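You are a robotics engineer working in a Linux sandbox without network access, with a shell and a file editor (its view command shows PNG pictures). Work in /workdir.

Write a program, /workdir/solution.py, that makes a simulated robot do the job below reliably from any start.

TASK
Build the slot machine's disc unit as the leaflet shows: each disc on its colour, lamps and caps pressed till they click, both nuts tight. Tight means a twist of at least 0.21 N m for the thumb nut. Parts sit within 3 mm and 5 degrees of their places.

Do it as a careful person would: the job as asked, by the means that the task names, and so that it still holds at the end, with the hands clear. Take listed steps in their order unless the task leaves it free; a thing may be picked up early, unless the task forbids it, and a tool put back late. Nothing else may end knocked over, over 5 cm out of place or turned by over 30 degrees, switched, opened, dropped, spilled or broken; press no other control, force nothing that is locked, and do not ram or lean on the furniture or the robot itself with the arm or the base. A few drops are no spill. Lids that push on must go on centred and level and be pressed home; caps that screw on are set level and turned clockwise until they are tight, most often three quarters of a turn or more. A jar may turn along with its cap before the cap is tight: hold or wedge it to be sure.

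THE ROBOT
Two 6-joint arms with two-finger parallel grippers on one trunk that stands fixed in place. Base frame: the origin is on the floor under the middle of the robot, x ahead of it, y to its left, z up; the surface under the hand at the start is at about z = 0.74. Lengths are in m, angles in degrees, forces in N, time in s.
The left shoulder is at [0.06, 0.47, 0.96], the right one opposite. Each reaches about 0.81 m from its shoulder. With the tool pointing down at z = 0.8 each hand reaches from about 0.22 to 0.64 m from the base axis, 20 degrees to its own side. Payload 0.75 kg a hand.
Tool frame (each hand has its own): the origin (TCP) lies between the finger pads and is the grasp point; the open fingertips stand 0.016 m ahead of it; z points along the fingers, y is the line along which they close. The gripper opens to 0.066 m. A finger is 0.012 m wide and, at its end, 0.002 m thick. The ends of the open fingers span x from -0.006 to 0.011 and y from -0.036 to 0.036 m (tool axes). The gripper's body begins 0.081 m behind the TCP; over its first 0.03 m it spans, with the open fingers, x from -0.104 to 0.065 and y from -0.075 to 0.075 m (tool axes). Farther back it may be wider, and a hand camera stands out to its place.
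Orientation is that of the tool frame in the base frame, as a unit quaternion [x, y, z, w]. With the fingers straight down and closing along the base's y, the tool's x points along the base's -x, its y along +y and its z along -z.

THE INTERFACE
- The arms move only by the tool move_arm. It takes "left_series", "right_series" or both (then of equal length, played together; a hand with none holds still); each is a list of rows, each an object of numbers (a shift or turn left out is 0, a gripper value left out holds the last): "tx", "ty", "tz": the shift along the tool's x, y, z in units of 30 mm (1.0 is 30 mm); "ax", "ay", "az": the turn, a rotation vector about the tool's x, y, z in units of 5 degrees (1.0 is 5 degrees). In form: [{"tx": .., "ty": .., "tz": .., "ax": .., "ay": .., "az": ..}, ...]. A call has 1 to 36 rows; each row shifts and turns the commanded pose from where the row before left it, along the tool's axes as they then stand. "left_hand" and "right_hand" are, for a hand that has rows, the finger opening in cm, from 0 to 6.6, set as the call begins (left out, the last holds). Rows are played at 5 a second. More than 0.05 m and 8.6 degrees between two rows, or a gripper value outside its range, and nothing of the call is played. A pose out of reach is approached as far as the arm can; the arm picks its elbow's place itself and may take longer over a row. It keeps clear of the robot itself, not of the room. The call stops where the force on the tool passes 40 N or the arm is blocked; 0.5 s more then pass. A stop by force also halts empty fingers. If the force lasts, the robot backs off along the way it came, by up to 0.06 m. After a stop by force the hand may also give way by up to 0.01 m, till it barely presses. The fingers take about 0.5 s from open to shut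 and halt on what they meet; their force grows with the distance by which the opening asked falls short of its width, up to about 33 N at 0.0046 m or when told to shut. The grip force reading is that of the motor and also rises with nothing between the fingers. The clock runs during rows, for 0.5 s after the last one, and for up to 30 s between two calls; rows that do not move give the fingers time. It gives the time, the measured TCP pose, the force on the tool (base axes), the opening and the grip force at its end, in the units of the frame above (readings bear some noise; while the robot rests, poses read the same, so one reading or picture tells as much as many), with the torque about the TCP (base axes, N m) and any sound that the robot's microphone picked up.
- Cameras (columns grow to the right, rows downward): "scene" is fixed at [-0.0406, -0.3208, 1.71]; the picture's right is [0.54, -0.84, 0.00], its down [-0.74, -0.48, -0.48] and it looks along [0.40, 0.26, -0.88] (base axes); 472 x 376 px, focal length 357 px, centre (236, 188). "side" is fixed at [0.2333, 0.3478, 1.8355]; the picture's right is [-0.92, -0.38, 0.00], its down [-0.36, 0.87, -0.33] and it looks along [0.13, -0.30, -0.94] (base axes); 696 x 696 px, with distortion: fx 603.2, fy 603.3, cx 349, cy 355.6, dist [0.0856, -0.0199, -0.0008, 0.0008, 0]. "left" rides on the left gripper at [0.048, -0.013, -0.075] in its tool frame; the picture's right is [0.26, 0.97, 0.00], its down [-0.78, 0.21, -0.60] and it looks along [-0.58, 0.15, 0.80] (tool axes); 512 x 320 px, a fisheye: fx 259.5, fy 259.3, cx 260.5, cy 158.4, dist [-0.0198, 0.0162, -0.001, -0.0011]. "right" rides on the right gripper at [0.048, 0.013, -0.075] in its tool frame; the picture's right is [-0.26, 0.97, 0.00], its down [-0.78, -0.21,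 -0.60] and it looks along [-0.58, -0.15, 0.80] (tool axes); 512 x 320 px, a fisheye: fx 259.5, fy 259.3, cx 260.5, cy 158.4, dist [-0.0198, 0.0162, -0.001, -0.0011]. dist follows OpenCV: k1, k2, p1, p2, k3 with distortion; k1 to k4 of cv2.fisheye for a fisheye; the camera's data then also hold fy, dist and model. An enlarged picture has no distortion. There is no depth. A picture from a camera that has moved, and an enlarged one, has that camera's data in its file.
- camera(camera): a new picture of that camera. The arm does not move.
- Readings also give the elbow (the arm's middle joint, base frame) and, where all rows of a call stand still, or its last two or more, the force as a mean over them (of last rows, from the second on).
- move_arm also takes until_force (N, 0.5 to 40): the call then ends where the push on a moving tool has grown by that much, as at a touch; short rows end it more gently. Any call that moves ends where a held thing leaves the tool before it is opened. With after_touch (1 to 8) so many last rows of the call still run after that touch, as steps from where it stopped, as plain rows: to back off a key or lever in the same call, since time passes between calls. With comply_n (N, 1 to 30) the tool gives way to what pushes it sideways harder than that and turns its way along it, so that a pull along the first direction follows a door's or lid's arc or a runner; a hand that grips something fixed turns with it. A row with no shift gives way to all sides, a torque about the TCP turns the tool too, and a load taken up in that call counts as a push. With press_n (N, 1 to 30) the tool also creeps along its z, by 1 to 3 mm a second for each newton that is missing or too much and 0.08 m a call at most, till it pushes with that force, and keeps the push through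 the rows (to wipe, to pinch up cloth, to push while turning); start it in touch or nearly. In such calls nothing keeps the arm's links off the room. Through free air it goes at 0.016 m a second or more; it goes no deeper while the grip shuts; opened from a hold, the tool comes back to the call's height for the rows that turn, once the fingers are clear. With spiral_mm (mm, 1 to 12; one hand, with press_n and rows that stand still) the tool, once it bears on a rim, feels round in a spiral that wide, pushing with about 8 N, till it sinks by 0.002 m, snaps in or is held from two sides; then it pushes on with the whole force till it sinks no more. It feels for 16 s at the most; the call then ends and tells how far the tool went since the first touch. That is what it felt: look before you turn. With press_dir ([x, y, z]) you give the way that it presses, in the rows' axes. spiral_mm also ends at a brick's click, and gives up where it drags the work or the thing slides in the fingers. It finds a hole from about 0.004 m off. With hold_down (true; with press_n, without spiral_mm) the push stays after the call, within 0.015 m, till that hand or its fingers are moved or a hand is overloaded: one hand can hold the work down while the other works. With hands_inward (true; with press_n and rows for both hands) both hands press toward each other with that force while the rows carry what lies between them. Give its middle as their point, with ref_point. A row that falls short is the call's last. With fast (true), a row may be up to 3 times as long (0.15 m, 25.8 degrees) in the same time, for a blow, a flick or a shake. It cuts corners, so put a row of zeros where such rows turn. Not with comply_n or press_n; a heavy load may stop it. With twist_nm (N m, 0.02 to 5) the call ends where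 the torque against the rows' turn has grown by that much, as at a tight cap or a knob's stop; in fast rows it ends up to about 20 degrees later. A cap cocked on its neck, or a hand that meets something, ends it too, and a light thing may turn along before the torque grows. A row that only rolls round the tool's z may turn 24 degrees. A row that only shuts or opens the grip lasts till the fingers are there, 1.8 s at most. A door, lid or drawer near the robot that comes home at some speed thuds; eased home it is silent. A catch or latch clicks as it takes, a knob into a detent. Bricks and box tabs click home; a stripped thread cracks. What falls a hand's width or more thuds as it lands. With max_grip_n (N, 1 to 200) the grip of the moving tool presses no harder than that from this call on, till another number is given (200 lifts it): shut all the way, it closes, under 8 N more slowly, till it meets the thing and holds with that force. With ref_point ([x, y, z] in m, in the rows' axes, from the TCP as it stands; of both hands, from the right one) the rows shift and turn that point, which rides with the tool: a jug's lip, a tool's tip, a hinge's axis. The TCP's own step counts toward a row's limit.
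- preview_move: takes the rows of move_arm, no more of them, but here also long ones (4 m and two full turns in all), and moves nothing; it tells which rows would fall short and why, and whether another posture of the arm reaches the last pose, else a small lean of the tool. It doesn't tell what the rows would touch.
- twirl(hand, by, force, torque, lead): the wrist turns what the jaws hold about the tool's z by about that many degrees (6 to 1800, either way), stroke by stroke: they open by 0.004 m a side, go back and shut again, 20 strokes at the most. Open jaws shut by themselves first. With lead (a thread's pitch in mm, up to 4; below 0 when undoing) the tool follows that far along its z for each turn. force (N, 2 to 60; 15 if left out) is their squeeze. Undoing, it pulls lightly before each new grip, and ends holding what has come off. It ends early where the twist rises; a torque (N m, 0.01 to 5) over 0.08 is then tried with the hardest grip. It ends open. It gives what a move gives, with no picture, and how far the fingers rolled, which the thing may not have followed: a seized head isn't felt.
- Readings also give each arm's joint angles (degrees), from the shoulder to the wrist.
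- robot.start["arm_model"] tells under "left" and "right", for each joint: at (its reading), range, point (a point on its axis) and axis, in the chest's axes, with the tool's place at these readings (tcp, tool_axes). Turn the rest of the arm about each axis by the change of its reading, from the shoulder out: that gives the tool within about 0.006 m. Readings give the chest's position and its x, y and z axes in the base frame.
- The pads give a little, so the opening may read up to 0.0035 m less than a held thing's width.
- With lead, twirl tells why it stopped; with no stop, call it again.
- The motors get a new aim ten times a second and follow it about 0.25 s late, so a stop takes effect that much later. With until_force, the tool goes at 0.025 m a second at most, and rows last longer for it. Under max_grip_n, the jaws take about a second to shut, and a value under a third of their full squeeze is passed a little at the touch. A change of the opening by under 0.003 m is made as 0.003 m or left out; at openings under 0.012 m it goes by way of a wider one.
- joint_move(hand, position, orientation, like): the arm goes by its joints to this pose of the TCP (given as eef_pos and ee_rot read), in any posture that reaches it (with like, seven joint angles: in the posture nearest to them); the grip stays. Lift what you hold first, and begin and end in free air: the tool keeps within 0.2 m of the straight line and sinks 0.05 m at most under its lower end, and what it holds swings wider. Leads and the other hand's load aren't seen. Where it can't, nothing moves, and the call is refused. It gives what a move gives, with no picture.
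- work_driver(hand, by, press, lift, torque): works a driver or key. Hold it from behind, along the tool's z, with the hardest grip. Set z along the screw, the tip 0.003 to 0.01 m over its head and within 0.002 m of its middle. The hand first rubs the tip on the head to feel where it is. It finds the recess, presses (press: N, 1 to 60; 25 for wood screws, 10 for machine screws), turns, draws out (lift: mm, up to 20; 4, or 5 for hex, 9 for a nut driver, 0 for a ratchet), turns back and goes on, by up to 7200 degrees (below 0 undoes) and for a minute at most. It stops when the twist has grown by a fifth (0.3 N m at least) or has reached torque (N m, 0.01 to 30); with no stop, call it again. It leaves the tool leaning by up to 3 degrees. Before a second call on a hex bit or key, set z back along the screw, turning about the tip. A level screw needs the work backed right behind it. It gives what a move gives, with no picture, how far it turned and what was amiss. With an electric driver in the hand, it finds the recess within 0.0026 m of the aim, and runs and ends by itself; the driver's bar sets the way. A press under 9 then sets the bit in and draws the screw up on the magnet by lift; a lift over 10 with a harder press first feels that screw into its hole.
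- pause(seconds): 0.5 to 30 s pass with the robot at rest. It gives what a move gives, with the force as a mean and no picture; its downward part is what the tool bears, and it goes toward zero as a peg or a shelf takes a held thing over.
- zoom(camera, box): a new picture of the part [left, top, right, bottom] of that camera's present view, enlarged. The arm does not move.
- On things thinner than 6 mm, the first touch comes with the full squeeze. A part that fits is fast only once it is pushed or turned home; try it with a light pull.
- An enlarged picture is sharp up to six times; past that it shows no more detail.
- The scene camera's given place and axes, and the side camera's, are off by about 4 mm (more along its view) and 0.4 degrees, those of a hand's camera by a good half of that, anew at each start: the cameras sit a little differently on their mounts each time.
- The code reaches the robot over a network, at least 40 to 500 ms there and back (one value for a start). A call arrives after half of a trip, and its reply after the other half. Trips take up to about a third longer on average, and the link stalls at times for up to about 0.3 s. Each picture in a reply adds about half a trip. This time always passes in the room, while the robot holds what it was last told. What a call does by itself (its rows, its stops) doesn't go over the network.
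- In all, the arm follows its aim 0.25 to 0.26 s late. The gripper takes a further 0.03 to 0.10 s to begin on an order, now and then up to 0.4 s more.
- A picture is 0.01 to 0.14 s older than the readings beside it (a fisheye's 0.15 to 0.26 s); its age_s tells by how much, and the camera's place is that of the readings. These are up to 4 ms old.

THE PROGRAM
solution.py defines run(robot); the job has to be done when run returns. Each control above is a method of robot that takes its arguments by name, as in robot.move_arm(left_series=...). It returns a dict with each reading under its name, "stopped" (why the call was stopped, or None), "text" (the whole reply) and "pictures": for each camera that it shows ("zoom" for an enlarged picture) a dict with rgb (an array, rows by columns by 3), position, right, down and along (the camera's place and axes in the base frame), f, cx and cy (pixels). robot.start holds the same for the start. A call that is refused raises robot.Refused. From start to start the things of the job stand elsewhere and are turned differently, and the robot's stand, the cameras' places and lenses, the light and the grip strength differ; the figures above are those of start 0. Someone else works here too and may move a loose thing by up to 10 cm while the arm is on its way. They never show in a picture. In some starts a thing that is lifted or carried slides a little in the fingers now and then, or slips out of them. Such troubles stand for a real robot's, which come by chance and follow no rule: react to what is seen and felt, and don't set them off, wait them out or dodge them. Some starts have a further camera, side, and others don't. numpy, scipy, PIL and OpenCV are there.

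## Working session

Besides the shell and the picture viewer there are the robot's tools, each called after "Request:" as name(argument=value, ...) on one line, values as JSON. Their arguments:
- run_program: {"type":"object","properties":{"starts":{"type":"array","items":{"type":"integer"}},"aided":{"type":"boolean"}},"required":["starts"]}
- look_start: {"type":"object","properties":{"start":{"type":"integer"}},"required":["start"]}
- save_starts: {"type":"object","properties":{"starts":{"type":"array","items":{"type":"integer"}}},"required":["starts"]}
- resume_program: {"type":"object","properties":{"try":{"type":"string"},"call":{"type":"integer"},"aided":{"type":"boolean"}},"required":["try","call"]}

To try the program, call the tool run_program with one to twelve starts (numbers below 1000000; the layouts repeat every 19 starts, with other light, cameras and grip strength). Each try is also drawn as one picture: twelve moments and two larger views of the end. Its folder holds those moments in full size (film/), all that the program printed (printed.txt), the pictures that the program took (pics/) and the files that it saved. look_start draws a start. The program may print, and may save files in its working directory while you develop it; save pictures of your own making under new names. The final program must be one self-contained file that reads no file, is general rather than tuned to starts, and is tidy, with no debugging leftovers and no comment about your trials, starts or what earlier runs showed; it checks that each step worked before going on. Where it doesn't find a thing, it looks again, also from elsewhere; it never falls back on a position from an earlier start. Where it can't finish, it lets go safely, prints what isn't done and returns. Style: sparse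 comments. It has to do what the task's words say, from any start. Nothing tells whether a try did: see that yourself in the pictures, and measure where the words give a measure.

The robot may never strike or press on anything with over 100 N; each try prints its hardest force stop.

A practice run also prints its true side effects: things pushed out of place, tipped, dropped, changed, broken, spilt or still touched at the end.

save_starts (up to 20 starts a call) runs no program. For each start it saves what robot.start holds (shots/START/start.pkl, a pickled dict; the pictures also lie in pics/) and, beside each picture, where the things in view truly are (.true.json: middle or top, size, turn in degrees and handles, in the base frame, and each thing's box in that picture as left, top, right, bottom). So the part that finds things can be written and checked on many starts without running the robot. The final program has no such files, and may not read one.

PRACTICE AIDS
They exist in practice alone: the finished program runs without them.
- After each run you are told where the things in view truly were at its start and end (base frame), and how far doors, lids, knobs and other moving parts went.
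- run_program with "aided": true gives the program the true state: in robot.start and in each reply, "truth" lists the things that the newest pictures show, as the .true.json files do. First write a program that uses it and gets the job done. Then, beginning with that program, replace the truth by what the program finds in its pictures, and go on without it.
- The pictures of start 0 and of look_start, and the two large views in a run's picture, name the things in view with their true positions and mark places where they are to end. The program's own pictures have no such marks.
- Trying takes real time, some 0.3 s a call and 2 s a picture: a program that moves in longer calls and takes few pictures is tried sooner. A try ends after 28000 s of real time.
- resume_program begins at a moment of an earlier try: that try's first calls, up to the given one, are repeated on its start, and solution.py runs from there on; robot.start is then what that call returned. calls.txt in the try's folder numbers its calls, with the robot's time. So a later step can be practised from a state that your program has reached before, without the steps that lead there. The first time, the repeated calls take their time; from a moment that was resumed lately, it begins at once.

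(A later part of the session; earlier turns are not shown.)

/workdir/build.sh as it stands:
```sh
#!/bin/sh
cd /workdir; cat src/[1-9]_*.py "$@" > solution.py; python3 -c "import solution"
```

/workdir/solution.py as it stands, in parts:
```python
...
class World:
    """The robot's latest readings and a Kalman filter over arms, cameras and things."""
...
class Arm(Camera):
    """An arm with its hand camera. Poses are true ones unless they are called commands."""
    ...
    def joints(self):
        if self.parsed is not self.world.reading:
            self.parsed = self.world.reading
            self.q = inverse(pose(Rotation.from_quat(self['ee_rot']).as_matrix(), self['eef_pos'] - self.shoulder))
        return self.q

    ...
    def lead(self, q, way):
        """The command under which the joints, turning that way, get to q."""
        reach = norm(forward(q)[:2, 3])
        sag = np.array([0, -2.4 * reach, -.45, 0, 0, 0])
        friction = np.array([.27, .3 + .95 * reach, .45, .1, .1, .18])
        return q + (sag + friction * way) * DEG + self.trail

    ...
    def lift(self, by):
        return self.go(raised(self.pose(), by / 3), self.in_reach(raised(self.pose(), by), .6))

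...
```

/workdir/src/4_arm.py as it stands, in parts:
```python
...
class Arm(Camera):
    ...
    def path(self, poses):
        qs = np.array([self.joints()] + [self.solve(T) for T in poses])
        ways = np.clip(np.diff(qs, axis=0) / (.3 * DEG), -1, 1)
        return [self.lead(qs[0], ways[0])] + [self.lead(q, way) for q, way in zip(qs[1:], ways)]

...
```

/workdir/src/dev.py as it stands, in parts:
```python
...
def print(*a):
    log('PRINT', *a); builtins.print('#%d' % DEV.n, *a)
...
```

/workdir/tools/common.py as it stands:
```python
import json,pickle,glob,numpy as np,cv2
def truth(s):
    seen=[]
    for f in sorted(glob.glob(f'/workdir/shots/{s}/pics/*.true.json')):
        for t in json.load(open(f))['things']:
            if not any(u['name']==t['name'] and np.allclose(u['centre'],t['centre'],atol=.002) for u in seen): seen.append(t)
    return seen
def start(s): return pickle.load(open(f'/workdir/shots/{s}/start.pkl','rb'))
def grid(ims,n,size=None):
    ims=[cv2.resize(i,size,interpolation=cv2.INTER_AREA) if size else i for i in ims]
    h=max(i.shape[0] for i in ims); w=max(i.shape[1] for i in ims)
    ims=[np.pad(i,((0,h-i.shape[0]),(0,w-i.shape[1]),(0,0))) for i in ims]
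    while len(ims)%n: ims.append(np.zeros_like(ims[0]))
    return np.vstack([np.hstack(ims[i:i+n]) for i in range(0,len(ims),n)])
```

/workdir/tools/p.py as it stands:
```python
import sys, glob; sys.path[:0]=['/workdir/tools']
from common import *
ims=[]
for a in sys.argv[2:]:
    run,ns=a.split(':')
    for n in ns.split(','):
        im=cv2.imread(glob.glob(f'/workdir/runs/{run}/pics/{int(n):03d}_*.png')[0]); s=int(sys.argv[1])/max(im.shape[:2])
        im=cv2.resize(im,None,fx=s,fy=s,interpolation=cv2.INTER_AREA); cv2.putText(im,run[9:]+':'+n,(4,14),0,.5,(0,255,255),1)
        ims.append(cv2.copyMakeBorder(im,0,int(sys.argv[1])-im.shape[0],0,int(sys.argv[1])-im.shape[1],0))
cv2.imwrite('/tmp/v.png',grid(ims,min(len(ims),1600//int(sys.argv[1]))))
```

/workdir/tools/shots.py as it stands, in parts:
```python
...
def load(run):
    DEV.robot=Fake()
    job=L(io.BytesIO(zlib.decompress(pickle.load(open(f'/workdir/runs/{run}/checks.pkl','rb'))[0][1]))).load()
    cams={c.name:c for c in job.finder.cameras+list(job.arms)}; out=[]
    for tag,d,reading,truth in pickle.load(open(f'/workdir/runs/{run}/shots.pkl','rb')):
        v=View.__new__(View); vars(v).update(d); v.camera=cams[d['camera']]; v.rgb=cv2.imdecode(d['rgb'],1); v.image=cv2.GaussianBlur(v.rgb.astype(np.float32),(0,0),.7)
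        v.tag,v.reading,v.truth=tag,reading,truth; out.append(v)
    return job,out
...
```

View /tmp/v.png

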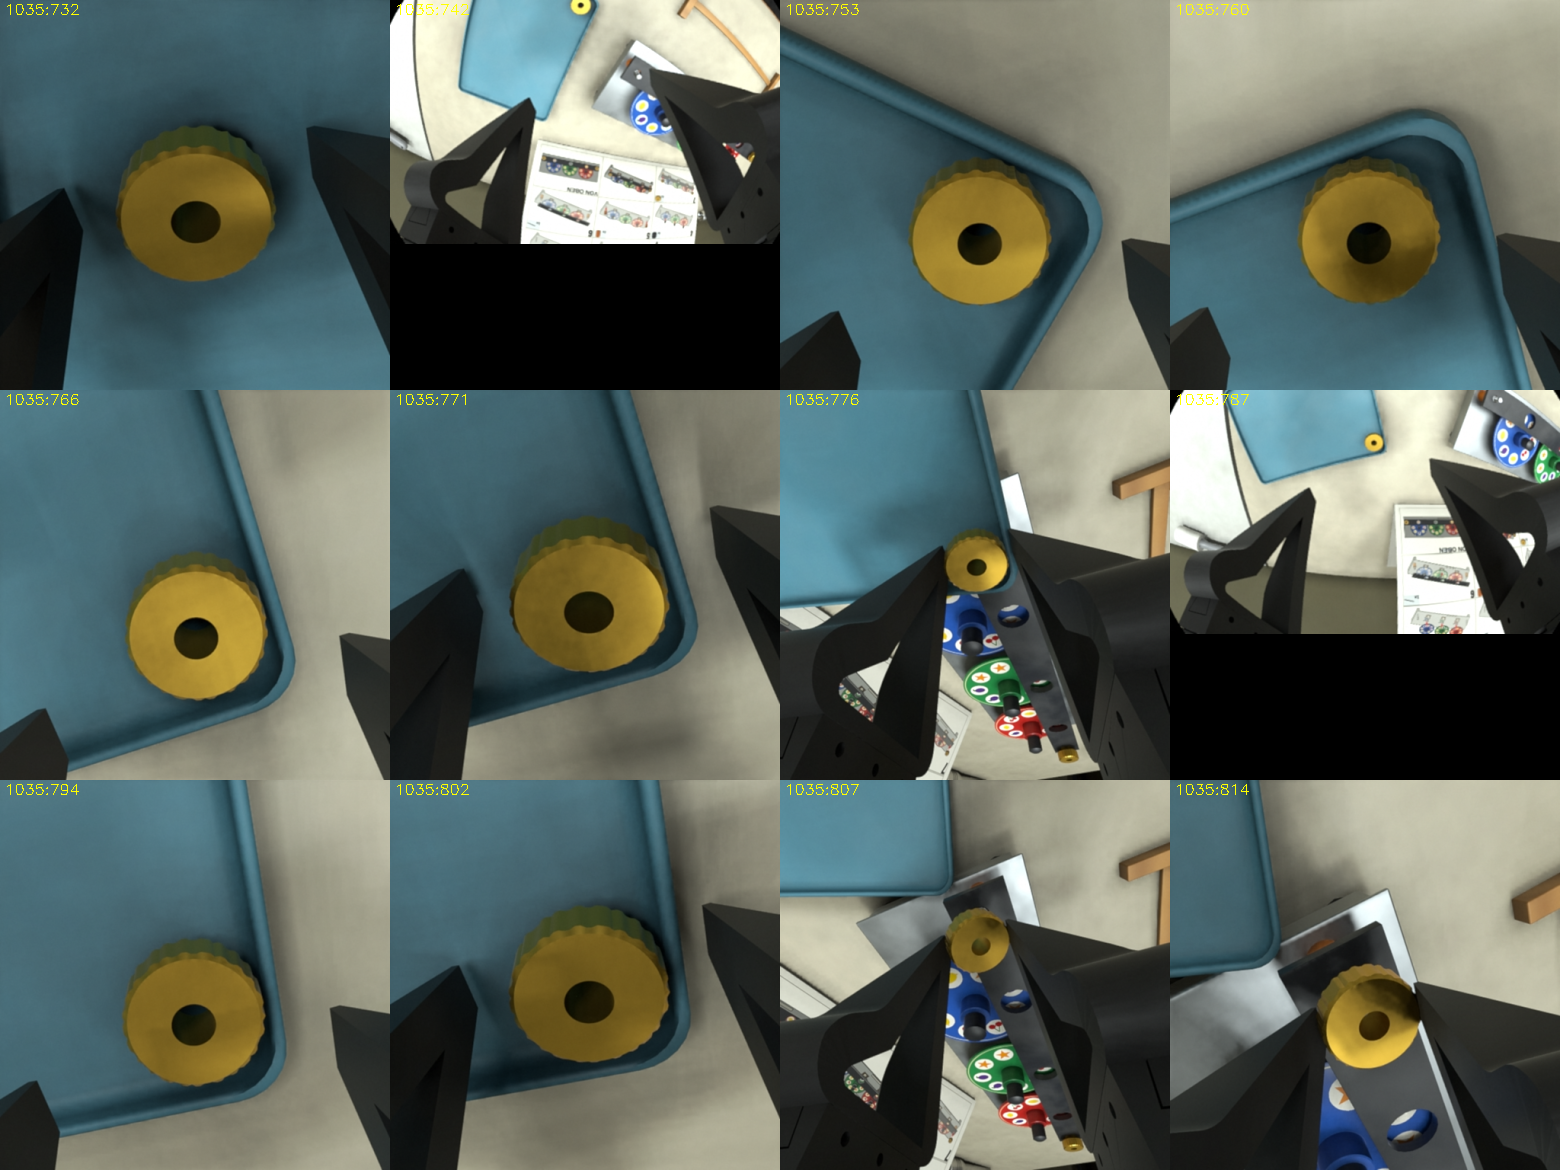

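```bash
cd /workdir; python3 tools/p.py 390 041_start1027:291,301,309,312,317,339,348,371 041_start1024:211,220,222,231; cat src/5_find.py
```

```text
# ---------------------------------------------------------------- finding things

COLOURS = 'red', 'green', 'blue'
HUES = {'red': (0, 14), 'spacer': (25, 12), 'nut': (49, 13), 'green': (130, 40), 'blue': (224, 20)}
LOOKOUTS = ((.3, .36, -15), (.27, .08, -15), (.42, .38, 0), (.24, .46, -20), (.42, .2, 0), (.24, .26, -20),
            (.42, .54, 0))
ATTITUDES = [rz(yaw * DEG) @ ry(tip * DEG)
             for tip, step in ((0, 360), (22, 45), (50, 30), (90, 20), (155, 60), (180, 360))
             for yaw in range(0, 360, step)]


def coloured(rgb, name):
    hue, saturation, value = cv2.split(cv2.cvtColor(rgb / 255, cv2.COLOR_RGB2HSV))
    if name == 'lamp':
        return (saturation < .3) & (value > .5)
    if name == 'cap':
        return (saturation < .4) & (value < .55)
    middle, width = HUES[name]
    return (saturation > .3) & (np.abs((hue - middle + 180) % 360 - 180) < width)


def share_coloured(view, points, name):
    uv = view.pixels(points)[None]
    return (coloured(view.sample(uv), name) & view.inside(uv)).mean()


def likely_poses(view, kind, hints):
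    """Lays the picture flat at the height of a kind's rim, and seeks that outline in it."""
    cell = .003 if kind.radius > .03 else .0015
    X, Y = np.meshgrid(np.arange(.15, .85, cell), np.arange(-.7, .7, cell))
    uv = view.pixels(np.dstack([X, Y, 0 * X + kind.ground + kind.rim]))
    flat = view.sample(uv)
    A, B = (g * view.inside(uv) for g in grain(flat))
    oblong = kind in (CHASSIS, BAR)
    shape = kind.shape if oblong else Shape().circle(0, 0, kind.rim / MM, kind.radius / MM)
    P, D = (np.vstack(v) for v in zip(*[c[:2] for c in shape.curves if abs(c[0][0, 2] - kind.rim) < .002]))
    half = int(kind.radius / cell) + 3
    score, yaws = np.zeros(X.shape, np.float32), np.zeros(X.shape)
    for yaw in np.arange(0, {CHASSIS: 360, BAR: 180}.get(kind, 1), 2) * DEG:
        i, j = np.rint(P @ rz(yaw).T / cell + half).astype(int).T[:2]
        kernels = np.zeros((2, 2 * half + 1, 2 * half + 1), np.float32)
        angle = 2 * (heading(D.T) + yaw) + np.pi
        kernels[:, j, i] = np.cos(angle), np.sin(angle)
        here = (cv2.filter2D(A, -1, kernels[0]) + cv2.filter2D(B, -1, kernels[1])) / (kernels ** 2).sum()
        yaws[here > score] = yaw
        score = np.maximum(score, here)
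    if hints and kind in (DISC, SPACER, NUT):
        score = score.clip(.4)
    if not oblong:
        tinted = np.any([coloured(flat, name) for name in (COLOURS if kind is DISC else [kind.name])], 0)
        score *= np.sqrt(cv2.GaussianBlur(tinted.astype(np.float32), (0, 0), .4 * kind.radius / cell))
    if hints:
        score *= 1 + .7 * np.any([np.hypot(X - x, Y - y) < .2 for x, y, _ in hints], 0)
    for _ in range(10 if hints else kind.count + 2):
        at = np.unravel_index(score.argmax(), X.shape)
        if score[at] < {CHASSIS: .25, BAR: .45, DISC: .4}.get(kind, .55):
            break
        yield pose(rz(yaws[at]), (X[at], Y[at], kind.ground))
        score[np.hypot(X - X[at], Y - Y[at]) < min(2 * kind.radius, .06)] = 0


class Finder:
    """Seeks the things whose places aren't known, from one viewpoint after another."""

    def __init__(self, world):
        self.world, self.arms = world, world.arms
        self.cameras = [Camera(world, name) for name in ('scene', 'side') if name in world.robot.start['pictures']]
        self.missing = [Thing(world, kind, colour=COLOURS[i] if kind is DISC else None)
                        for kind in (CHASSIS, BAR, DISC, LAMP, CAP, SPACER, NUT) for i in range(kind.count)]
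        self.newly_lost, self.last_seen = [], {}

    def lose(self, thing):
        if thing in self.world.things:
            self.world.things.remove(thing)
            self.missing.append(thing)
            self.newly_lost.append(thing)
            if thing.kind not in (CHASSIS, BAR):
                self.last_seen[thing] = thing.place()

    def gain(self, fit):
        self.world.accept(fit)
        self.missing.remove(fit.thing)
        self.last_seen.pop(fit.thing, None)
        self.world.things.append(fit.thing)

    def recover(self):
        wanted, self.newly_lost = [thing for thing in self.newly_lost if thing in self.missing], []
        if wanted:
            self.seek(wanted)

    def fixed_views(self):
        for arm in self.arms:
            arm.retire()
        for camera, y in product(self.cameras, (0, -.36, .36)):
            yield camera.look_at(np.array([.44, y, TRAY_Z]), .32)

    def hand_views(self, lookouts, yaw=0):
        for (x, y, tilt), arm in product(lookouts, self.arms):
            arm.other.retire()
            arm.travel(tool_at(np.array([x, y * arm.sign, .98]), yaw * arm.sign, tilt * DEG), opening=WIDE)
            yield arm.picture()

    def hover(self, point, distance, spin):
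        """Brings the nearer hand's camera over a point."""
        arm = min(self.arms, key=lambda arm: norm(point - arm.shoulder))
        arm.other.retire()
        back = pose(rz(spin)) @ pose(p=(.3 * distance - .03, 0, -distance))
        poses = [arm.in_reach(tool_at(point, arm.bearing(point), tilt) @ back) for tilt in np.arange(-.4, .7, .2)]
        arm.travel(min(poses, key=lambda T: strain(arm, T) + crowding(arm, T, WIDE, None)), opening=WIDE)
        return arm

    def seek(self, wanted):
        first = (self.hover(self.last_seen[thing] * (1, 1, 0) + UP * TRAY_Z, .21, spin).picture()
                 for thing, spin in product(wanted, (0, 1.5, -1.5)) if thing in self.last_seen)
        near, far = self.hand_views(LOOKOUTS[:3]), self.fixed_views()
        then = (far, near) if wanted[0].kind is CHASSIS else (near, far)
        for view in chain(first, *then, self.hand_views(LOOKOUTS[3:]), self.hand_views(LOOKOUTS[:3], -1.3)):
            kinds = dict.fromkeys(thing.kind for thing in wanted if thing in self.missing)
            for kind, T in [(kind, T) for kind in kinds for T in self.scan(view, kind)]:
                self.inspect(kind, T)
            if not set(wanted) & set(self.missing):
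                break

    def wanted(self, kind):
        return {thing.colour: thing for thing in self.missing if thing.kind is kind}.values()

    def scan(self, view, kind):
        """Takes what stands as expected; gives the poses of what has strayed, and may have fallen over."""
        hints = [place for thing, place in self.last_seen.items() if thing.kind is kind]
        for T in likely_poses(view, kind, hints):
            top = apply(T, ring(min(kind.radius, .05), kind.rim))
            hidden = view.camera.hides(apply(inv(view.pose()), top)).mean() > .3
            if hints:
                T = pose(p=self.perch(view, top.mean(0), kind.height / 2))
            if self.wanted(kind) and not hidden and not self.taken(T, kind):
                close = view.camera.look_at(top.mean(0), kind.radius + .025)
                if not hints:
                    any(self.confirm(close, thing, T) for thing in self.wanted(kind))
                elif fit := self.sighting(close, kind, T, .68, 25):
                    yield close.pose() @ fit.M

    def perch(self, view, point, height):
        """Where a thing rests that is seen toward point at that height over its foot."""
        eye, zs = view.pose()[:3, 3], np.arange(TABLE_Z, .83, .002)
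        ray = (point - eye) / (point - eye)[2]
        points = eye + ray * (zs[:, None] - eye[2])
        covered = sum(thing.hides(eye, points) for thing in self.world.things if thing.kind.radius > .03)
        return points[np.argmin(covered)] + (ray - UP) * height

    def taken(self, T, kind):
        return any(thing.distance(kind.middle(T)[None]) < min(.7 * kind.radius, .4 * kind.height)
                   for thing in self.world.things
                   if thing.kind not in (BAR, REST) and not (thing.parent and kind is CHASSIS))

    def plausible(self, view, thing, T):
        kind = thing.kind
        face = apply(T, ring(.75 * min(kind.radius, .012), kind.height * max(.5, T[2, 2])))
        return not self.taken(T, kind) and (
            kind in (CHASSIS, BAR) or share_coloured(view, face, thing.colour or kind.name) >= .4)

    def confirm(self, view, thing, T):
        oblong = thing.kind in (CHASSIS, BAR)
        doubt = sigmas((20, 20, .3 if thing.kind.radius > .03 else 3), (.1, .1, 2 if oblong else .01))
        strayed = thing.kind is BAR and self.world.all(REST)
        thing.reset(T, sigmas(20, (10, 3, 2)) if strayed else doubt)
        fit = self.world.match(view, thing)
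        score, count = (.72, 150) if oblong else (.65, 16)
        found = (fit.score >= score and fit.count >= count and (strayed or norm(fit.x[:3]) < .02)
                 and self.plausible(view, thing, view.pose() @ fit.M))
        if found:
            self.gain(fit)
        return found

    def sighting(self, view, kind, T, score, count):
        """The fit of a wanted thing near T, in whichever way it lies there."""
        back, blocked = inv(view.pose()), self.world.blocker(view)
        fits = [fit_outline(view, kind.shape, back @ pose(R, kind.middle(T) - kind.middle(pose(R))),
                            spread(15, (15, 15, .01)), blocked, 110) for R in [T[:3, :3], *ATTITUDES]]
        fit = max(fits, key=lambda fit: 2 * fit.count - fit.total)
        if sound(fit, score - .1, count):
            T = view.pose() @ fit.M
            for thing in self.wanted(kind):
                if self.plausible(view, thing, T):
                    flip = np.pi * (kind is SPACER and T[2, 2] < 0)
                    thing.reset(T @ about(UP * kind.height / 2, ry(flip)), sigmas(8, (5, 5, .01)))
                    fit = self.world.match(view, thing)
                    return sound(fit, score, count) and self.plausible(view, thing, view.pose() @ fit.M) and fit
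        return None

    def inspect(self, kind, T):
        """What has strayed counts as found once it is seen from close by."""
        middle = kind.middle(T)
        for spin in (.7, -.7, 0):
            if self.wanted(kind) and not self.taken(T, kind):
                view = self.hover(middle, .115, spin).look_at(middle, kind.radius + .035)
                if fit := self.sighting(view, kind, T, .74, 150 if kind is DISC else 55):
                    self.gain(fit)
```

View /tmp/v.png

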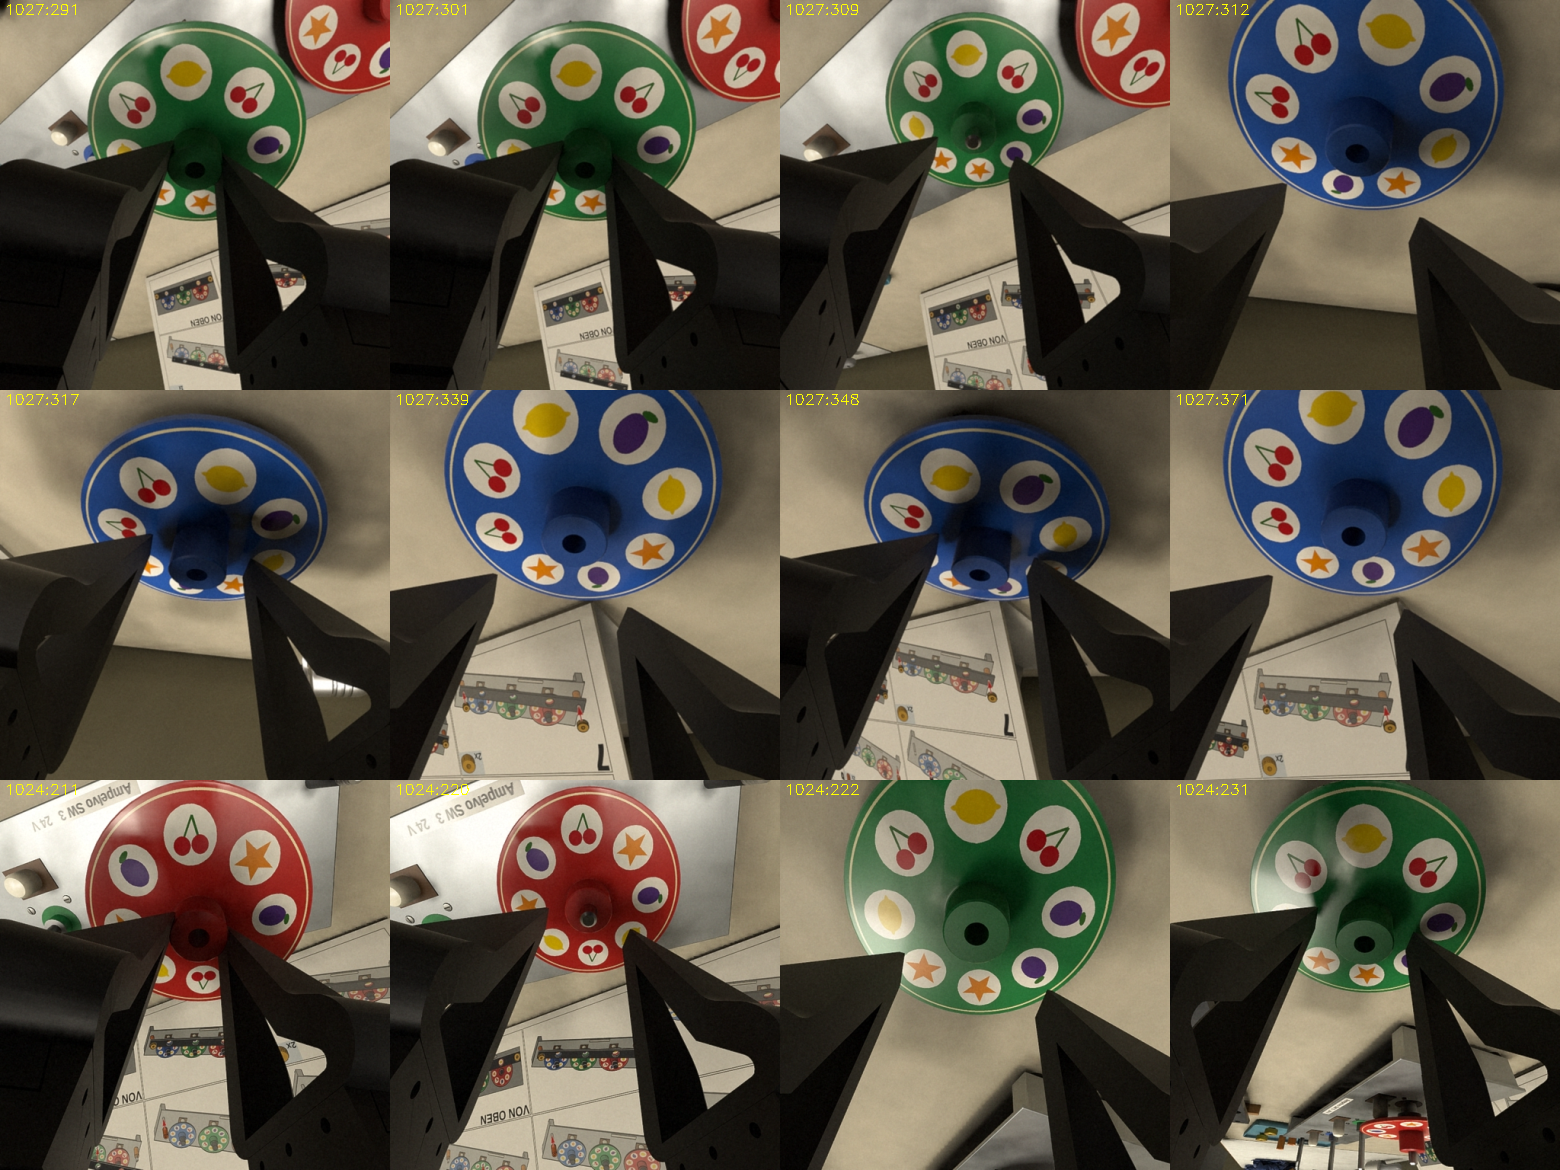

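```bash
cd /workdir && ls runs/041_start1027/pics | grep png | awk -F_ '$1>371 && $1<470' | tr '\n' ' '; python3 - <<'E'
import sys; sys.path[:0]=['/workdir/tools']
from common import *
for s in range(19):
    T={t['name']:t for t in truth(s)}
    print(s,[(n,np.round(T[n]['centre'],3).tolist(),T[n]['yaw'],T[n]['size'] if s<3 else '') for n in ('disc chassis','leaflet','parts tray') if n in T],[n for n in T if n not in ('disc chassis','leaflet','parts tray','fruit disc','lamp','hub cap','spacer','thumb nut','window bar','wooden rest')])
E
python3 tools/p.py 520 041_start1027:328,358,$(ls runs/041_start1027/pics | grep _left.png | awk -F_ '$1>371' | head -1 | cut -c1-3),0
```

```text
380_zoom.png 389_left.png 390_zoom.png 391_zoom.png 392_zoom.png 394_zoom.png 395_zoom.png 397_zoom.png 399_zoom.png 404_zoom.png 409_zoom.png 420_left.png 421_zoom.png 422_zoom.png 423_zoom.png 424_zoom.png 425_zoom.png 426_zoom.png 427_zoom.png 428_zoom.png 429_zoom.png 431_zoom.png 434_zoom.png 442_zoom.png 448_zoom.png 452_zoom.png 459_zoom.png 464_zoom.png 469_zoom.png 0 [('disc chassis', [0.503, -0.001, 0.781], 83.0, [0.4, 0.13, 0.083])] []
1 [('disc chassis', [0.459, 0.101, 0.781], -85.0, [0.4, 0.13, 0.083])] []
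2 [('disc chassis', [0.461, 0.061, 0.781], -97.0, [0.4, 0.13, 0.083])] []
3 [('disc chassis', [0.478, 0.107, 0.781], -110.0, '')] []
4 [('disc chassis', [0.495, -0.019, 0.781], -96.0, '')] []
5 [('disc chassis', [0.414, 0.052, 0.781], -100.0, ''), ('parts tray', [0.442, -0.298, 0.746], -89.0, '')] []
6 [('disc chassis', [0.472, -0.058, 0.781], -83.0, ''), ('parts tray', [0.525, -0.413, 0.746], -90.0, '')] []
7 [('disc chassis', [0.493, 0.049, 0.781], -98.0, ''), ('parts tray', [0.402, -0.338, 0.746], -103.0, '')] []
8 [('disc chassis', [0.531, 0.072, 0.781], 73.0, '')] []
9 [('disc chassis', [0.474, 0.023, 0.781], -98.0, '')] []
10 [('disc chassis', [0.413, -0.095, 0.781], -96.0, '')] []
11 [('disc chassis', [0.498, 0.004, 0.781], -95.0, '')] []
12 [('disc chassis', [0.418, -0.034, 0.781], -94.0, '')] []
13 [('disc chassis', [0.493, -0.036, 0.781], -91.0, '')] []
14 [('disc chassis', [0.361, 0.062, 0.781], -84.0, '')] []
15 [('disc chassis', [0.402, -0.066, 0.781], -98.0, ''), ('parts tray', [0.272, -0.375, 0.746], -92.0, '')] []
16 [('disc chassis', [0.465, 0.082, 0.781], -90.0, '')] []
17 [('disc chassis', [0.424, 0.022, 0.781], -100.0, '')] []
18 [('disc chassis', [0.522, 0.049, 0.781], -108.0, '')] []
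```

View /workdir/runs/041_start1027/film.png

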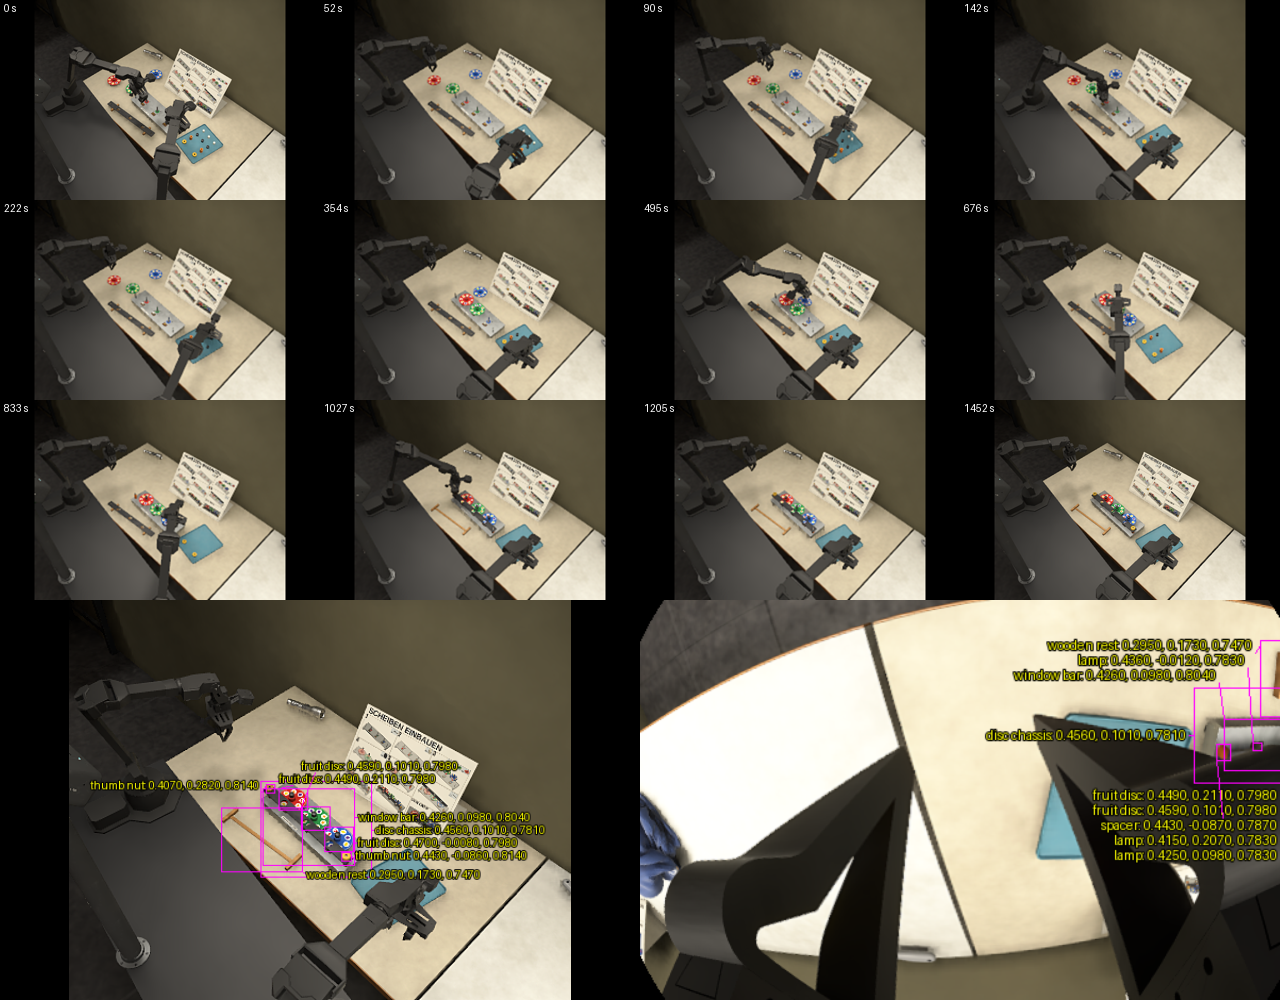

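```bash
cd /workdir && python3 tools/p.py 390 041_start1027:328,358,389,420,380,399,404,409,434,442,448,452; python3 - <<'E'
import json,glob
for n in (317,339,348,371,380,399,404,409,434,442,448):
    d=json.load(open(glob.glob(f'/workdir/runs/041_start1027/pics/{n}_*.json')[0])); print(n,d.get('position'),d.get('t'))
E
awk '$2>300 && $2<470 {printf "%s:%s%s ", $1, substr($4,1,1), int($2)}' runs/041_start1027/calls.txt
```

```text
317 [0.5939, 0.4074, 0.8256] None
339 [0.5248, 0.2851, 0.8636] None
348 [0.5271, 0.2862, 0.8251] None
371 [0.52, 0.2732, 0.8672] None
380 [0.5216, 0.2755, 0.8255] None
399 [0.5196, 0.2751, 0.86] None
404 [0.52, 0.2774, 0.8236] None
409 [0.5229, 0.2752, 0.825] None
434 [0.5902, 0.182, 0.8975] None
442 [0.5896, 0.1793, 0.8598] None
448 [0.4075, 0.5317, 0.8894] None
247:j300 248:j301 249:j302 250:z302 251:m305 252:m307 253:m308 254:m312 255:z312 256:j313 257:j314 258:j315 259:j316 260:j316 261:j317 262:j318 263:j319 264:j320 265:z320 266:j321 267:j322 268:j323 269:j324 270:j324 271:m326 272:m328 273:z328 274:m333 275:z333 276:j334 277:j335 278:j335 279:j336 280:z336 281:m340 282:m341 283:m342 284:m345 285:j346 286:j347 287:m349 288:m353 289:m357 290:c357 291:z357 292:z360 293:z360 294:z360 295:z360 296:z361 297:z361 298:m363 299:z364 300:m369 301:z369 302:j370 303:j371 304:j372 305:j373 306:j373 307:j374 308:j375 309:z375 310:m378 311:m380 312:m382 313:j383 314:j383 315:m385 316:m389 317:m393 318:c393 319:z393 320:z396 321:z396 322:z398 323:z400 324:z400 325:z400 326:z401 327:z401 328:m403 329:z404 330:m409 331:z409 332:j410 333:j411 334:j412 335:j412 336:j413 337:j414 338:j415 339:z415 340:m418 341:m420 342:m422 343:j423 344:j423 345:m425 346:m430 347:m433 348:c433 349:z433 350:z436 351:z438 352:z439 353:z439 354:m443 355:z443 356:m449 357:z449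 358:j450 359:j451 360:j451 361:j452 362:z452 363:j454 364:j455 365:j455 366:j456 367:z456 368:m460 369:m461 370:m462 371:m465 372:j466 373:j467 374:m469 
```

View /tmp/v.png

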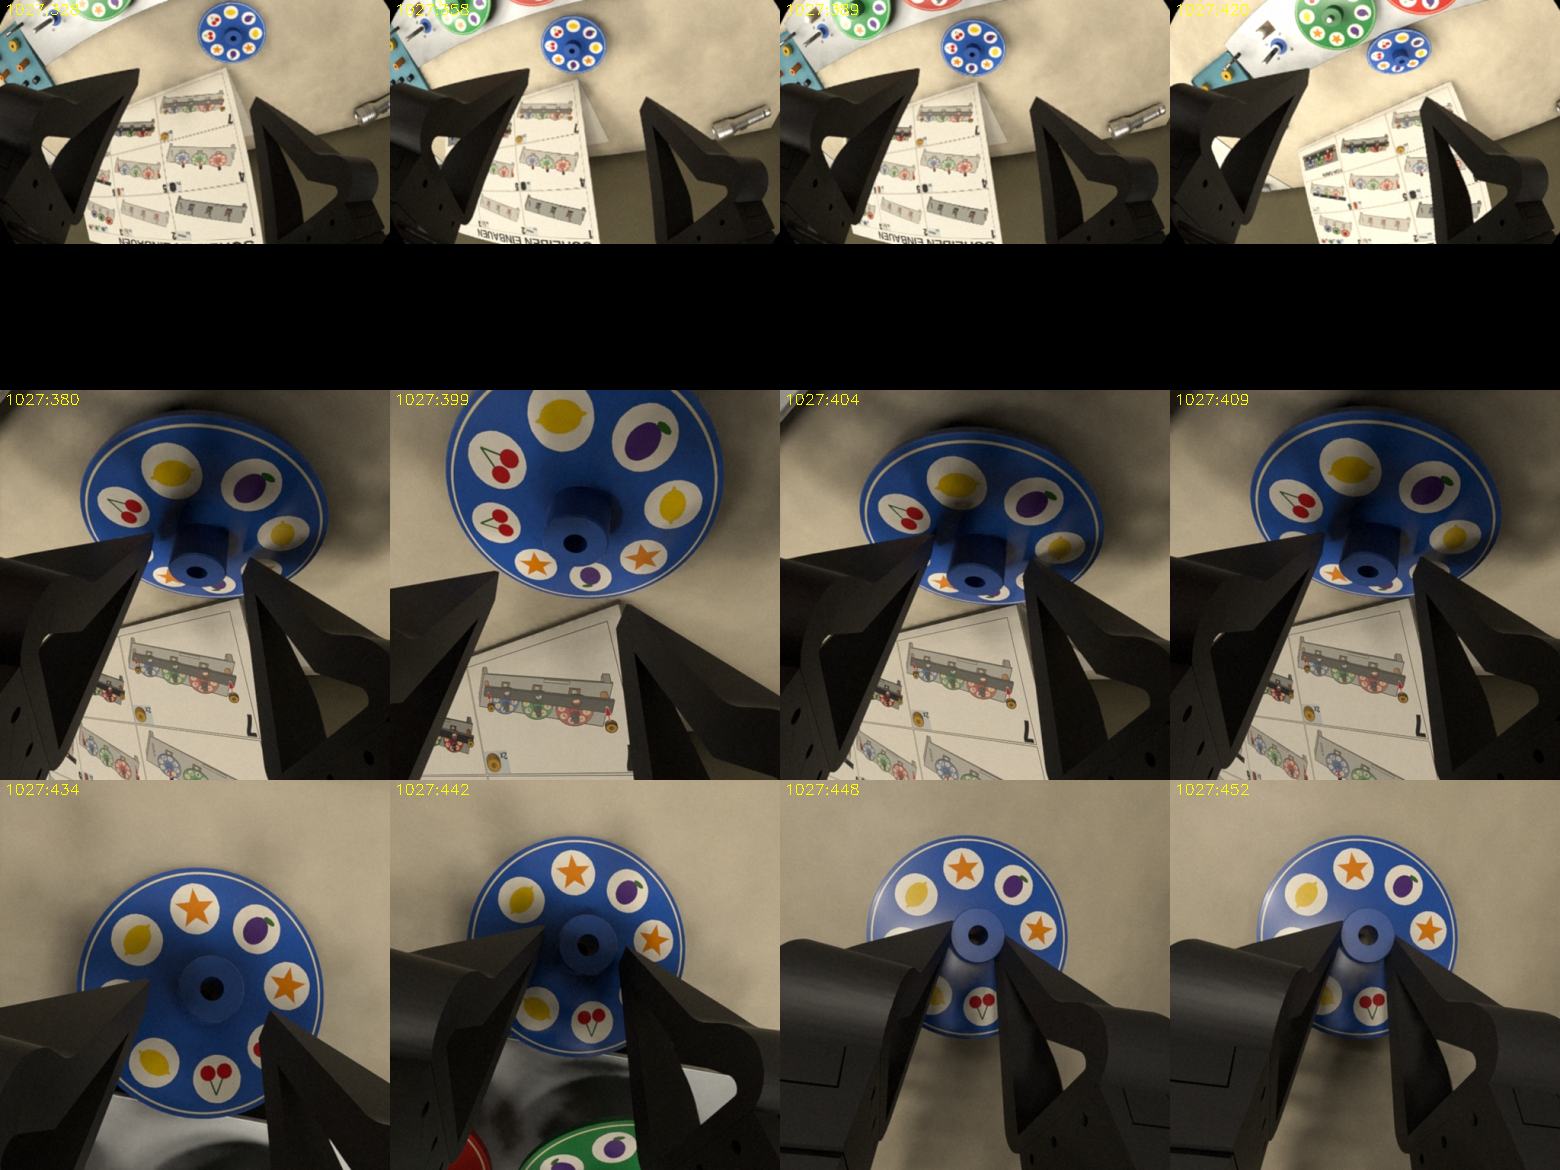

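```bash
cd /workdir && sed -n 1,45p src/dev.py; find runs -name "*.true.json" | wc -l; grep -l leaflet -r runs --include=*.json | head -3
```

```text
import pickle, time, traceback, io, zlib, base64, builtins
np.set_printoptions(precision=1, suppress=True, linewidth=200)
U = np.array([1e3] * 3 + [57.3] * 3)
DEV = SimpleNamespace(n=0, t=0, calls=[], truth=None, depth=0, checks={})
TRUE_NAMES = {'chassis': 'disc chassis', 'bar': 'window bar', 'disc': 'fruit disc', 'lamp': 'lamp', 'cap': 'hub cap', 'spacer': 'spacer', 'nut': 'thumb nut'}
TRUE_MID = {'chassis': .009, 'bar': .003, 'disc': .015, 'lamp': .009, 'cap': .008, 'spacer': .014, 'nut': .0073}
class Spy:
    def __init__(s, robot): s.r = robot; s.start = robot.start; s.Refused = robot.Refused
    def __getattr__(s, name):
        def call(**k):
            DEV.n += 1
            if DEV.n > globals().get('MOST_CALLS', 3500): raise RuntimeError('too many calls')
            try: r = getattr(s.r, name)(**k)
            except s.Refused as e: log('REFUSED', name, e); raise
            if r.get('truth'): DEV.truth = r['truth']
            DEV.t = r.get('t', DEV.t)
            odd = {a: b for a, b in r.items() if b and a not in ('text', 't', 'pictures', 'truth', 'taken') and not a.startswith(('left_', 'right_', 'chest')) and 'joints allow' not in a and 'times; it has' not in a and 'stops so far' not in a}
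            if odd: log('ODD', name, odd)
            if 'out of reach' in r['text']: log('ODD out of reach')
            if name != 'zoom': DEV.calls.append((DEV.n, name, k, {a: b for a, b in r.items() if a not in ('pictures', 'text', 'truth')}))
            return r
        return call
def log(*a):
    with open('log.txt', 'a') as f: builtins.print('#%d t%.0f' % (DEV.n, DEV.t), ' ' * DEV.depth, *a, file=f)
def print(*a):
    log('PRINT', *a); builtins.print('#%d' % DEV.n, *a)
def off_truth(thing, T):
    name = thing.kind.name
    things = DEV.truth['things'] if isinstance(DEV.truth, dict) else DEV.truth
    c = [t for t in things or [] if t['name'] == TRUE_NAMES.get(name)]
    if not c: return ''
    mid = apply(T, (0, 0, TRUE_MID[name]))
    t = min(c, key=lambda t: norm(mid - t['centre']))
    return 'err %s z %.3f tilt %.1f/%s' % ((mid - t['centre']) * 1e3, t['centre'][2], lean(T) / DEG, t.get('tilt'))
_match = World.match
def match(self, view, thing, doubt=None, blocked=True):
    f = _match(self, view, thing, doubt, blocked)
    if f.count:
        log('fit', thing, '%.2f n%d s%.1f' % (f.score, f.count, f.surprise), f.x * U, off_truth(thing, view.pose() @ f.M))
        if not hasattr(view, 'drawn'): view.drawn = np.ascontiguousarray((255 * (view.rgb[..., ::-1] / 255.) ** .8).astype(np.uint8))
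        shape = thing.kind.face if thing.kind.face and thing.upright() else thing.kind.shape
        P, uv, nn, tone, _ = visible_edges(view, shape, f.M, self.blocker(view, thing) if blocked else None)
        if not len(P): return f
0
```

```bash
cd /workdir && cat > tools/extra.py <<'E'
import json,glob,numpy as np
def extras():
    out={s:{} for s in range(19)}
    for f in glob.glob('/workdir/shots/*/**/*.true.json',recursive=True):
        s=int(f.split('shots/')[1].split('/')[0])%19
        d=json.load(open(f)); d=d['things'] if isinstance(d,dict) else d
        for t in d: out[s].setdefault(t['name'],t)
    return out
if __name__=='__main__':
    for s,T in extras().items():
        print(s,[(n,t.get('centre'),t.get('yaw'),t.get('size')) for n,t in T.items() if n not in ('disc chassis','fruit disc','lamp','hub cap','spacer','thumb nut','window bar','wooden rest')])
E
python3 tools/extra.py
```

```text
0 []
1 []
2 []
3 []
4 []
5 [('parts tray', [0.442, -0.298, 0.746], -89.0, [0.19, 0.235, 0.012])]
6 [('parts tray', [0.525, -0.413, 0.746], -90.0, [0.19, 0.235, 0.012])]
7 [('parts tray', [0.402, -0.338, 0.746], -103.0, [0.19, 0.235, 0.012])]
8 []
9 []
10 []
11 []
12 []
13 []
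14 []
15 [('parts tray', [0.272, -0.375, 0.746], -92.0, [0.19, 0.235, 0.012])]
16 []
17 []
18 []
```

```bash
cd /workdir && cat > /tmp/o.py <<'E'

def run(robot):
    w = World(robot); arm = Arm(w, 'left')
    def look():
        r = robot.camera(camera='left'); T = r['truth']; T = T['things'] if isinstance(T, dict) else T
        return [t for t in T if t['name'] == 'leaflet'], [(t['centre'], t.get('tilt')) for t in T if t['name'] == 'fruit disc' and t['centre'][0] > .53]
    print(look(), arm['grip_width'], arm['grasp_force'], arm['eef_pos'])
    arm.aim = arm.lead(arm.joints(), 0)
    for i in range(2):
        ok = arm.lift(.0125 if i else .025)
        print(ok, w.reading['stopped'], arm['grip_width'], arm['eef_pos'], arm['force'], look()[1])
E
./build.sh /tmp/o.py
```

```text
(no output)
```

Request:
resume_program(try="041_start1027", call=311, aided=true)

```text
start 1027: the program crashed; ended at 380 s after 0 calls; force stops 0; side effects: reel disc blue is still touched; picture: runs/042_start1027/film.png
truly, at the start (base frame, m): disc chassis middle [0.459, 0.101, 0.781], turned -85.0 degrees; fruit disc middle [0.387, 0.534, 0.755], turned -45.0 degrees; fruit disc middle [0.452, 0.385, 0.755], turned -171.0 degrees; fruit disc middle [0.669, 0.403, 0.755], turned 39.0 degrees; window bar middle [0.295, 0.173, 0.757], turned -77.0 degrees; spacer middle [0.515, -0.178, 0.758], turned -95.0 degrees; spacer middle [0.506, -0.281, 0.758], turned -95.0 degrees; lamp middle [0.614, -0.186, 0.753], turned -95.0 degrees; hub cap middle [0.564, -0.182, 0.752], turned -95.0 degrees; lamp middle [0.61, -0.237, 0.753], turned -95.0 degrees; hub cap middle [0.56, -0.234, 0.752], turned -95.0 degrees; lamp middle [0.606, -0.289, 0.753], turned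 -95.0 degrees; hub cap middle [0.556, -0.285, 0.752], turned -95.0 degrees; thumb nut middle [0.465, -0.174, 0.751], turned -95.0 degrees; thumb nut middle [0.456, -0.278, 0.751], turned -95.0 degrees; wooden rest middle [0.295, 0.173, 0.747], turned -77.0 degrees
truly, at the end (base frame, m): disc chassis middle [0.459, 0.101, 0.781], turned -85.0 degrees; fruit disc middle [0.452, 0.211, 0.798], turned -90.0 degrees; fruit disc middle [0.462, 0.101, 0.798], turned 159.0 degrees; fruit disc middle [0.59, 0.241, 0.755], turned 39.0 degrees; window bar middle [0.295, 0.173, 0.757], turned -77.0 degrees; spacer middle [0.514, -0.178, 0.758], turned -95.0 degrees; spacer middle [0.506, -0.281, 0.758], turned -95.0 degrees; lamp middle [0.419, 0.208, 0.783], turned -17.0 degrees; hub cap middle [0.564, -0.182, 0.752], turned -95.0 degrees; lamp middle [0.438, -0.011, 0.783], turned -66.0 degrees; hub cap middle [0.56, -0.234, 0.752], turned -95.0 degrees; lamp middle [0.428, 0.098, 0.783], turned -114.0 degrees; hub cap middle [0.556, -0.285, 0.752], turned -95.0 degrees; thumb nut middle [0.465, -0.174, 0.751], turned -95.0 degrees; thumb nut middle [0.456, -0.278, 0.751], turned -95.0 degrees; leaflet middle [0.791, 0.038, 0.873], turned -77.0 degrees
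Traceback (most recent call last):
  File "solution.py", line 1893, in run
    w = World(robot); arm = Arm(w, 'left')
                            ~~~^^^^^^^^^^^
  File "solution.py", line 768, in __init__
    super().__init__(world, name, np.r_[sigmas(2.5, .25), np.array([1, .6, .6, 3, 2, 3]) * DEG,
    ~~~~~~~~~~~~~~~~^^^^^^^^^^^^^^^^^^^^^^^^^^^^^^^^^^^^^^^^^^^^^^^^^^^^^^^^^^^^^^^^^^^^^^^^^^^
  File "solution.py", line 616, in __init__
    self.lens = View(self, world.robot.start['pictures'][name])
                           ~~~~~~~~~~~~~~~~~~~~~~~~~~~~~^^^^^^
KeyError: 'left'
```

```bash
cd /workdir && sed -i "s/    w = World(robot); arm = Arm(w, 'left')/    robot.start['pictures'] = robot.camera(camera='left')['pictures']; w = World(robot); arm = Arm(w, 'left')/" /tmp/o.py && ./build.sh /tmp/o.py
```

```text
(no output)
```

Request:
resume_program(try="041_start1027", call=311, aided=true)

```text
start 1027: the program ran to its end; ended at 385 s after 7 calls; force stops 0; side effects: none; picture: runs/043_start1027/film.png
truly, at the start (base frame, m): disc chassis middle [0.459, 0.101, 0.781], turned -85.0 degrees; fruit disc middle [0.387, 0.534, 0.755], turned -45.0 degrees; fruit disc middle [0.452, 0.385, 0.755], turned -171.0 degrees; fruit disc middle [0.669, 0.403, 0.755], turned 39.0 degrees; window bar middle [0.295, 0.173, 0.757], turned -77.0 degrees; spacer middle [0.515, -0.178, 0.758], turned -95.0 degrees; spacer middle [0.506, -0.281, 0.758], turned -95.0 degrees; lamp middle [0.614, -0.186, 0.753], turned -95.0 degrees; hub cap middle [0.564, -0.182, 0.752], turned -95.0 degrees; lamp middle [0.61, -0.237, 0.753], turned -95.0 degrees; hub cap middle [0.56, -0.234, 0.752], turned -95.0 degrees; lamp middle [0.606, -0.289, 0.753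], turned -95.0 degrees; hub cap middle [0.556, -0.285, 0.752], turned -95.0 degrees; thumb nut middle [0.465, -0.174, 0.751], turned -95.0 degrees; thumb nut middle [0.456, -0.278, 0.751], turned -95.0 degrees; wooden rest middle [0.295, 0.173, 0.747], turned -77.0 degrees
truly, at the end (base frame, m): disc chassis middle [0.459, 0.101, 0.781], turned -85.0 degrees; fruit disc middle [0.452, 0.211, 0.798], turned -90.0 degrees; fruit disc middle [0.462, 0.101, 0.798], turned 159.0 degrees; fruit disc middle [0.591, 0.242, 0.755], turned 36.0 degrees; window bar middle [0.295, 0.173, 0.757], turned -77.0 degrees; spacer middle [0.514, -0.178, 0.758], turned -95.0 degrees; spacer middle [0.506, -0.281, 0.758], turned -95.0 degrees; lamp middle [0.419, 0.208, 0.783], turned -17.0 degrees; hub cap middle [0.564, -0.182, 0.752], turned -95.0 degrees; lamp middle [0.438, -0.011, 0.783], turned -66.0 degrees; hub cap middle [0.56, -0.234, 0.752], turned -95.0 degrees; lamp middle [0.428, 0.098, 0.783], turned -114.0 degrees; hub cap middle [0.556, -0.285, 0.752], turned -95.0 degrees; thumb nut middle [0.465, -0.174, 0.751], turned -95.0 degrees; thumb nut middle [0.456, -0.278, 0.751], turned -95.0 degrees; leaflet middle [0.791, 0.038, 0.873], turned -77.0 degrees
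([{'name': 'leaflet', 'centre': [0.791, 0.038, 0.873], 'size': [0.42, 0.193, 0.265], 'yaw': -77.0, 'tilt': 0, 'foot_top_z': [0.74, 1.005]}], [([0.59, 0.241, 0.755], 0)]) 0.0222 27.2 [0.5923 0.2509 0.7761]
False None 0.0 [0.594  0.2519 0.802 ] [-1.  -0.4 -0.1] [([0.591, 0.242, 0.755], 0)]
True None 0.0 [0.5936 0.2512 0.8167] [ 3.8 -1.5 -3.4] [([0.591, 0.242, 0.755], 0)]
```

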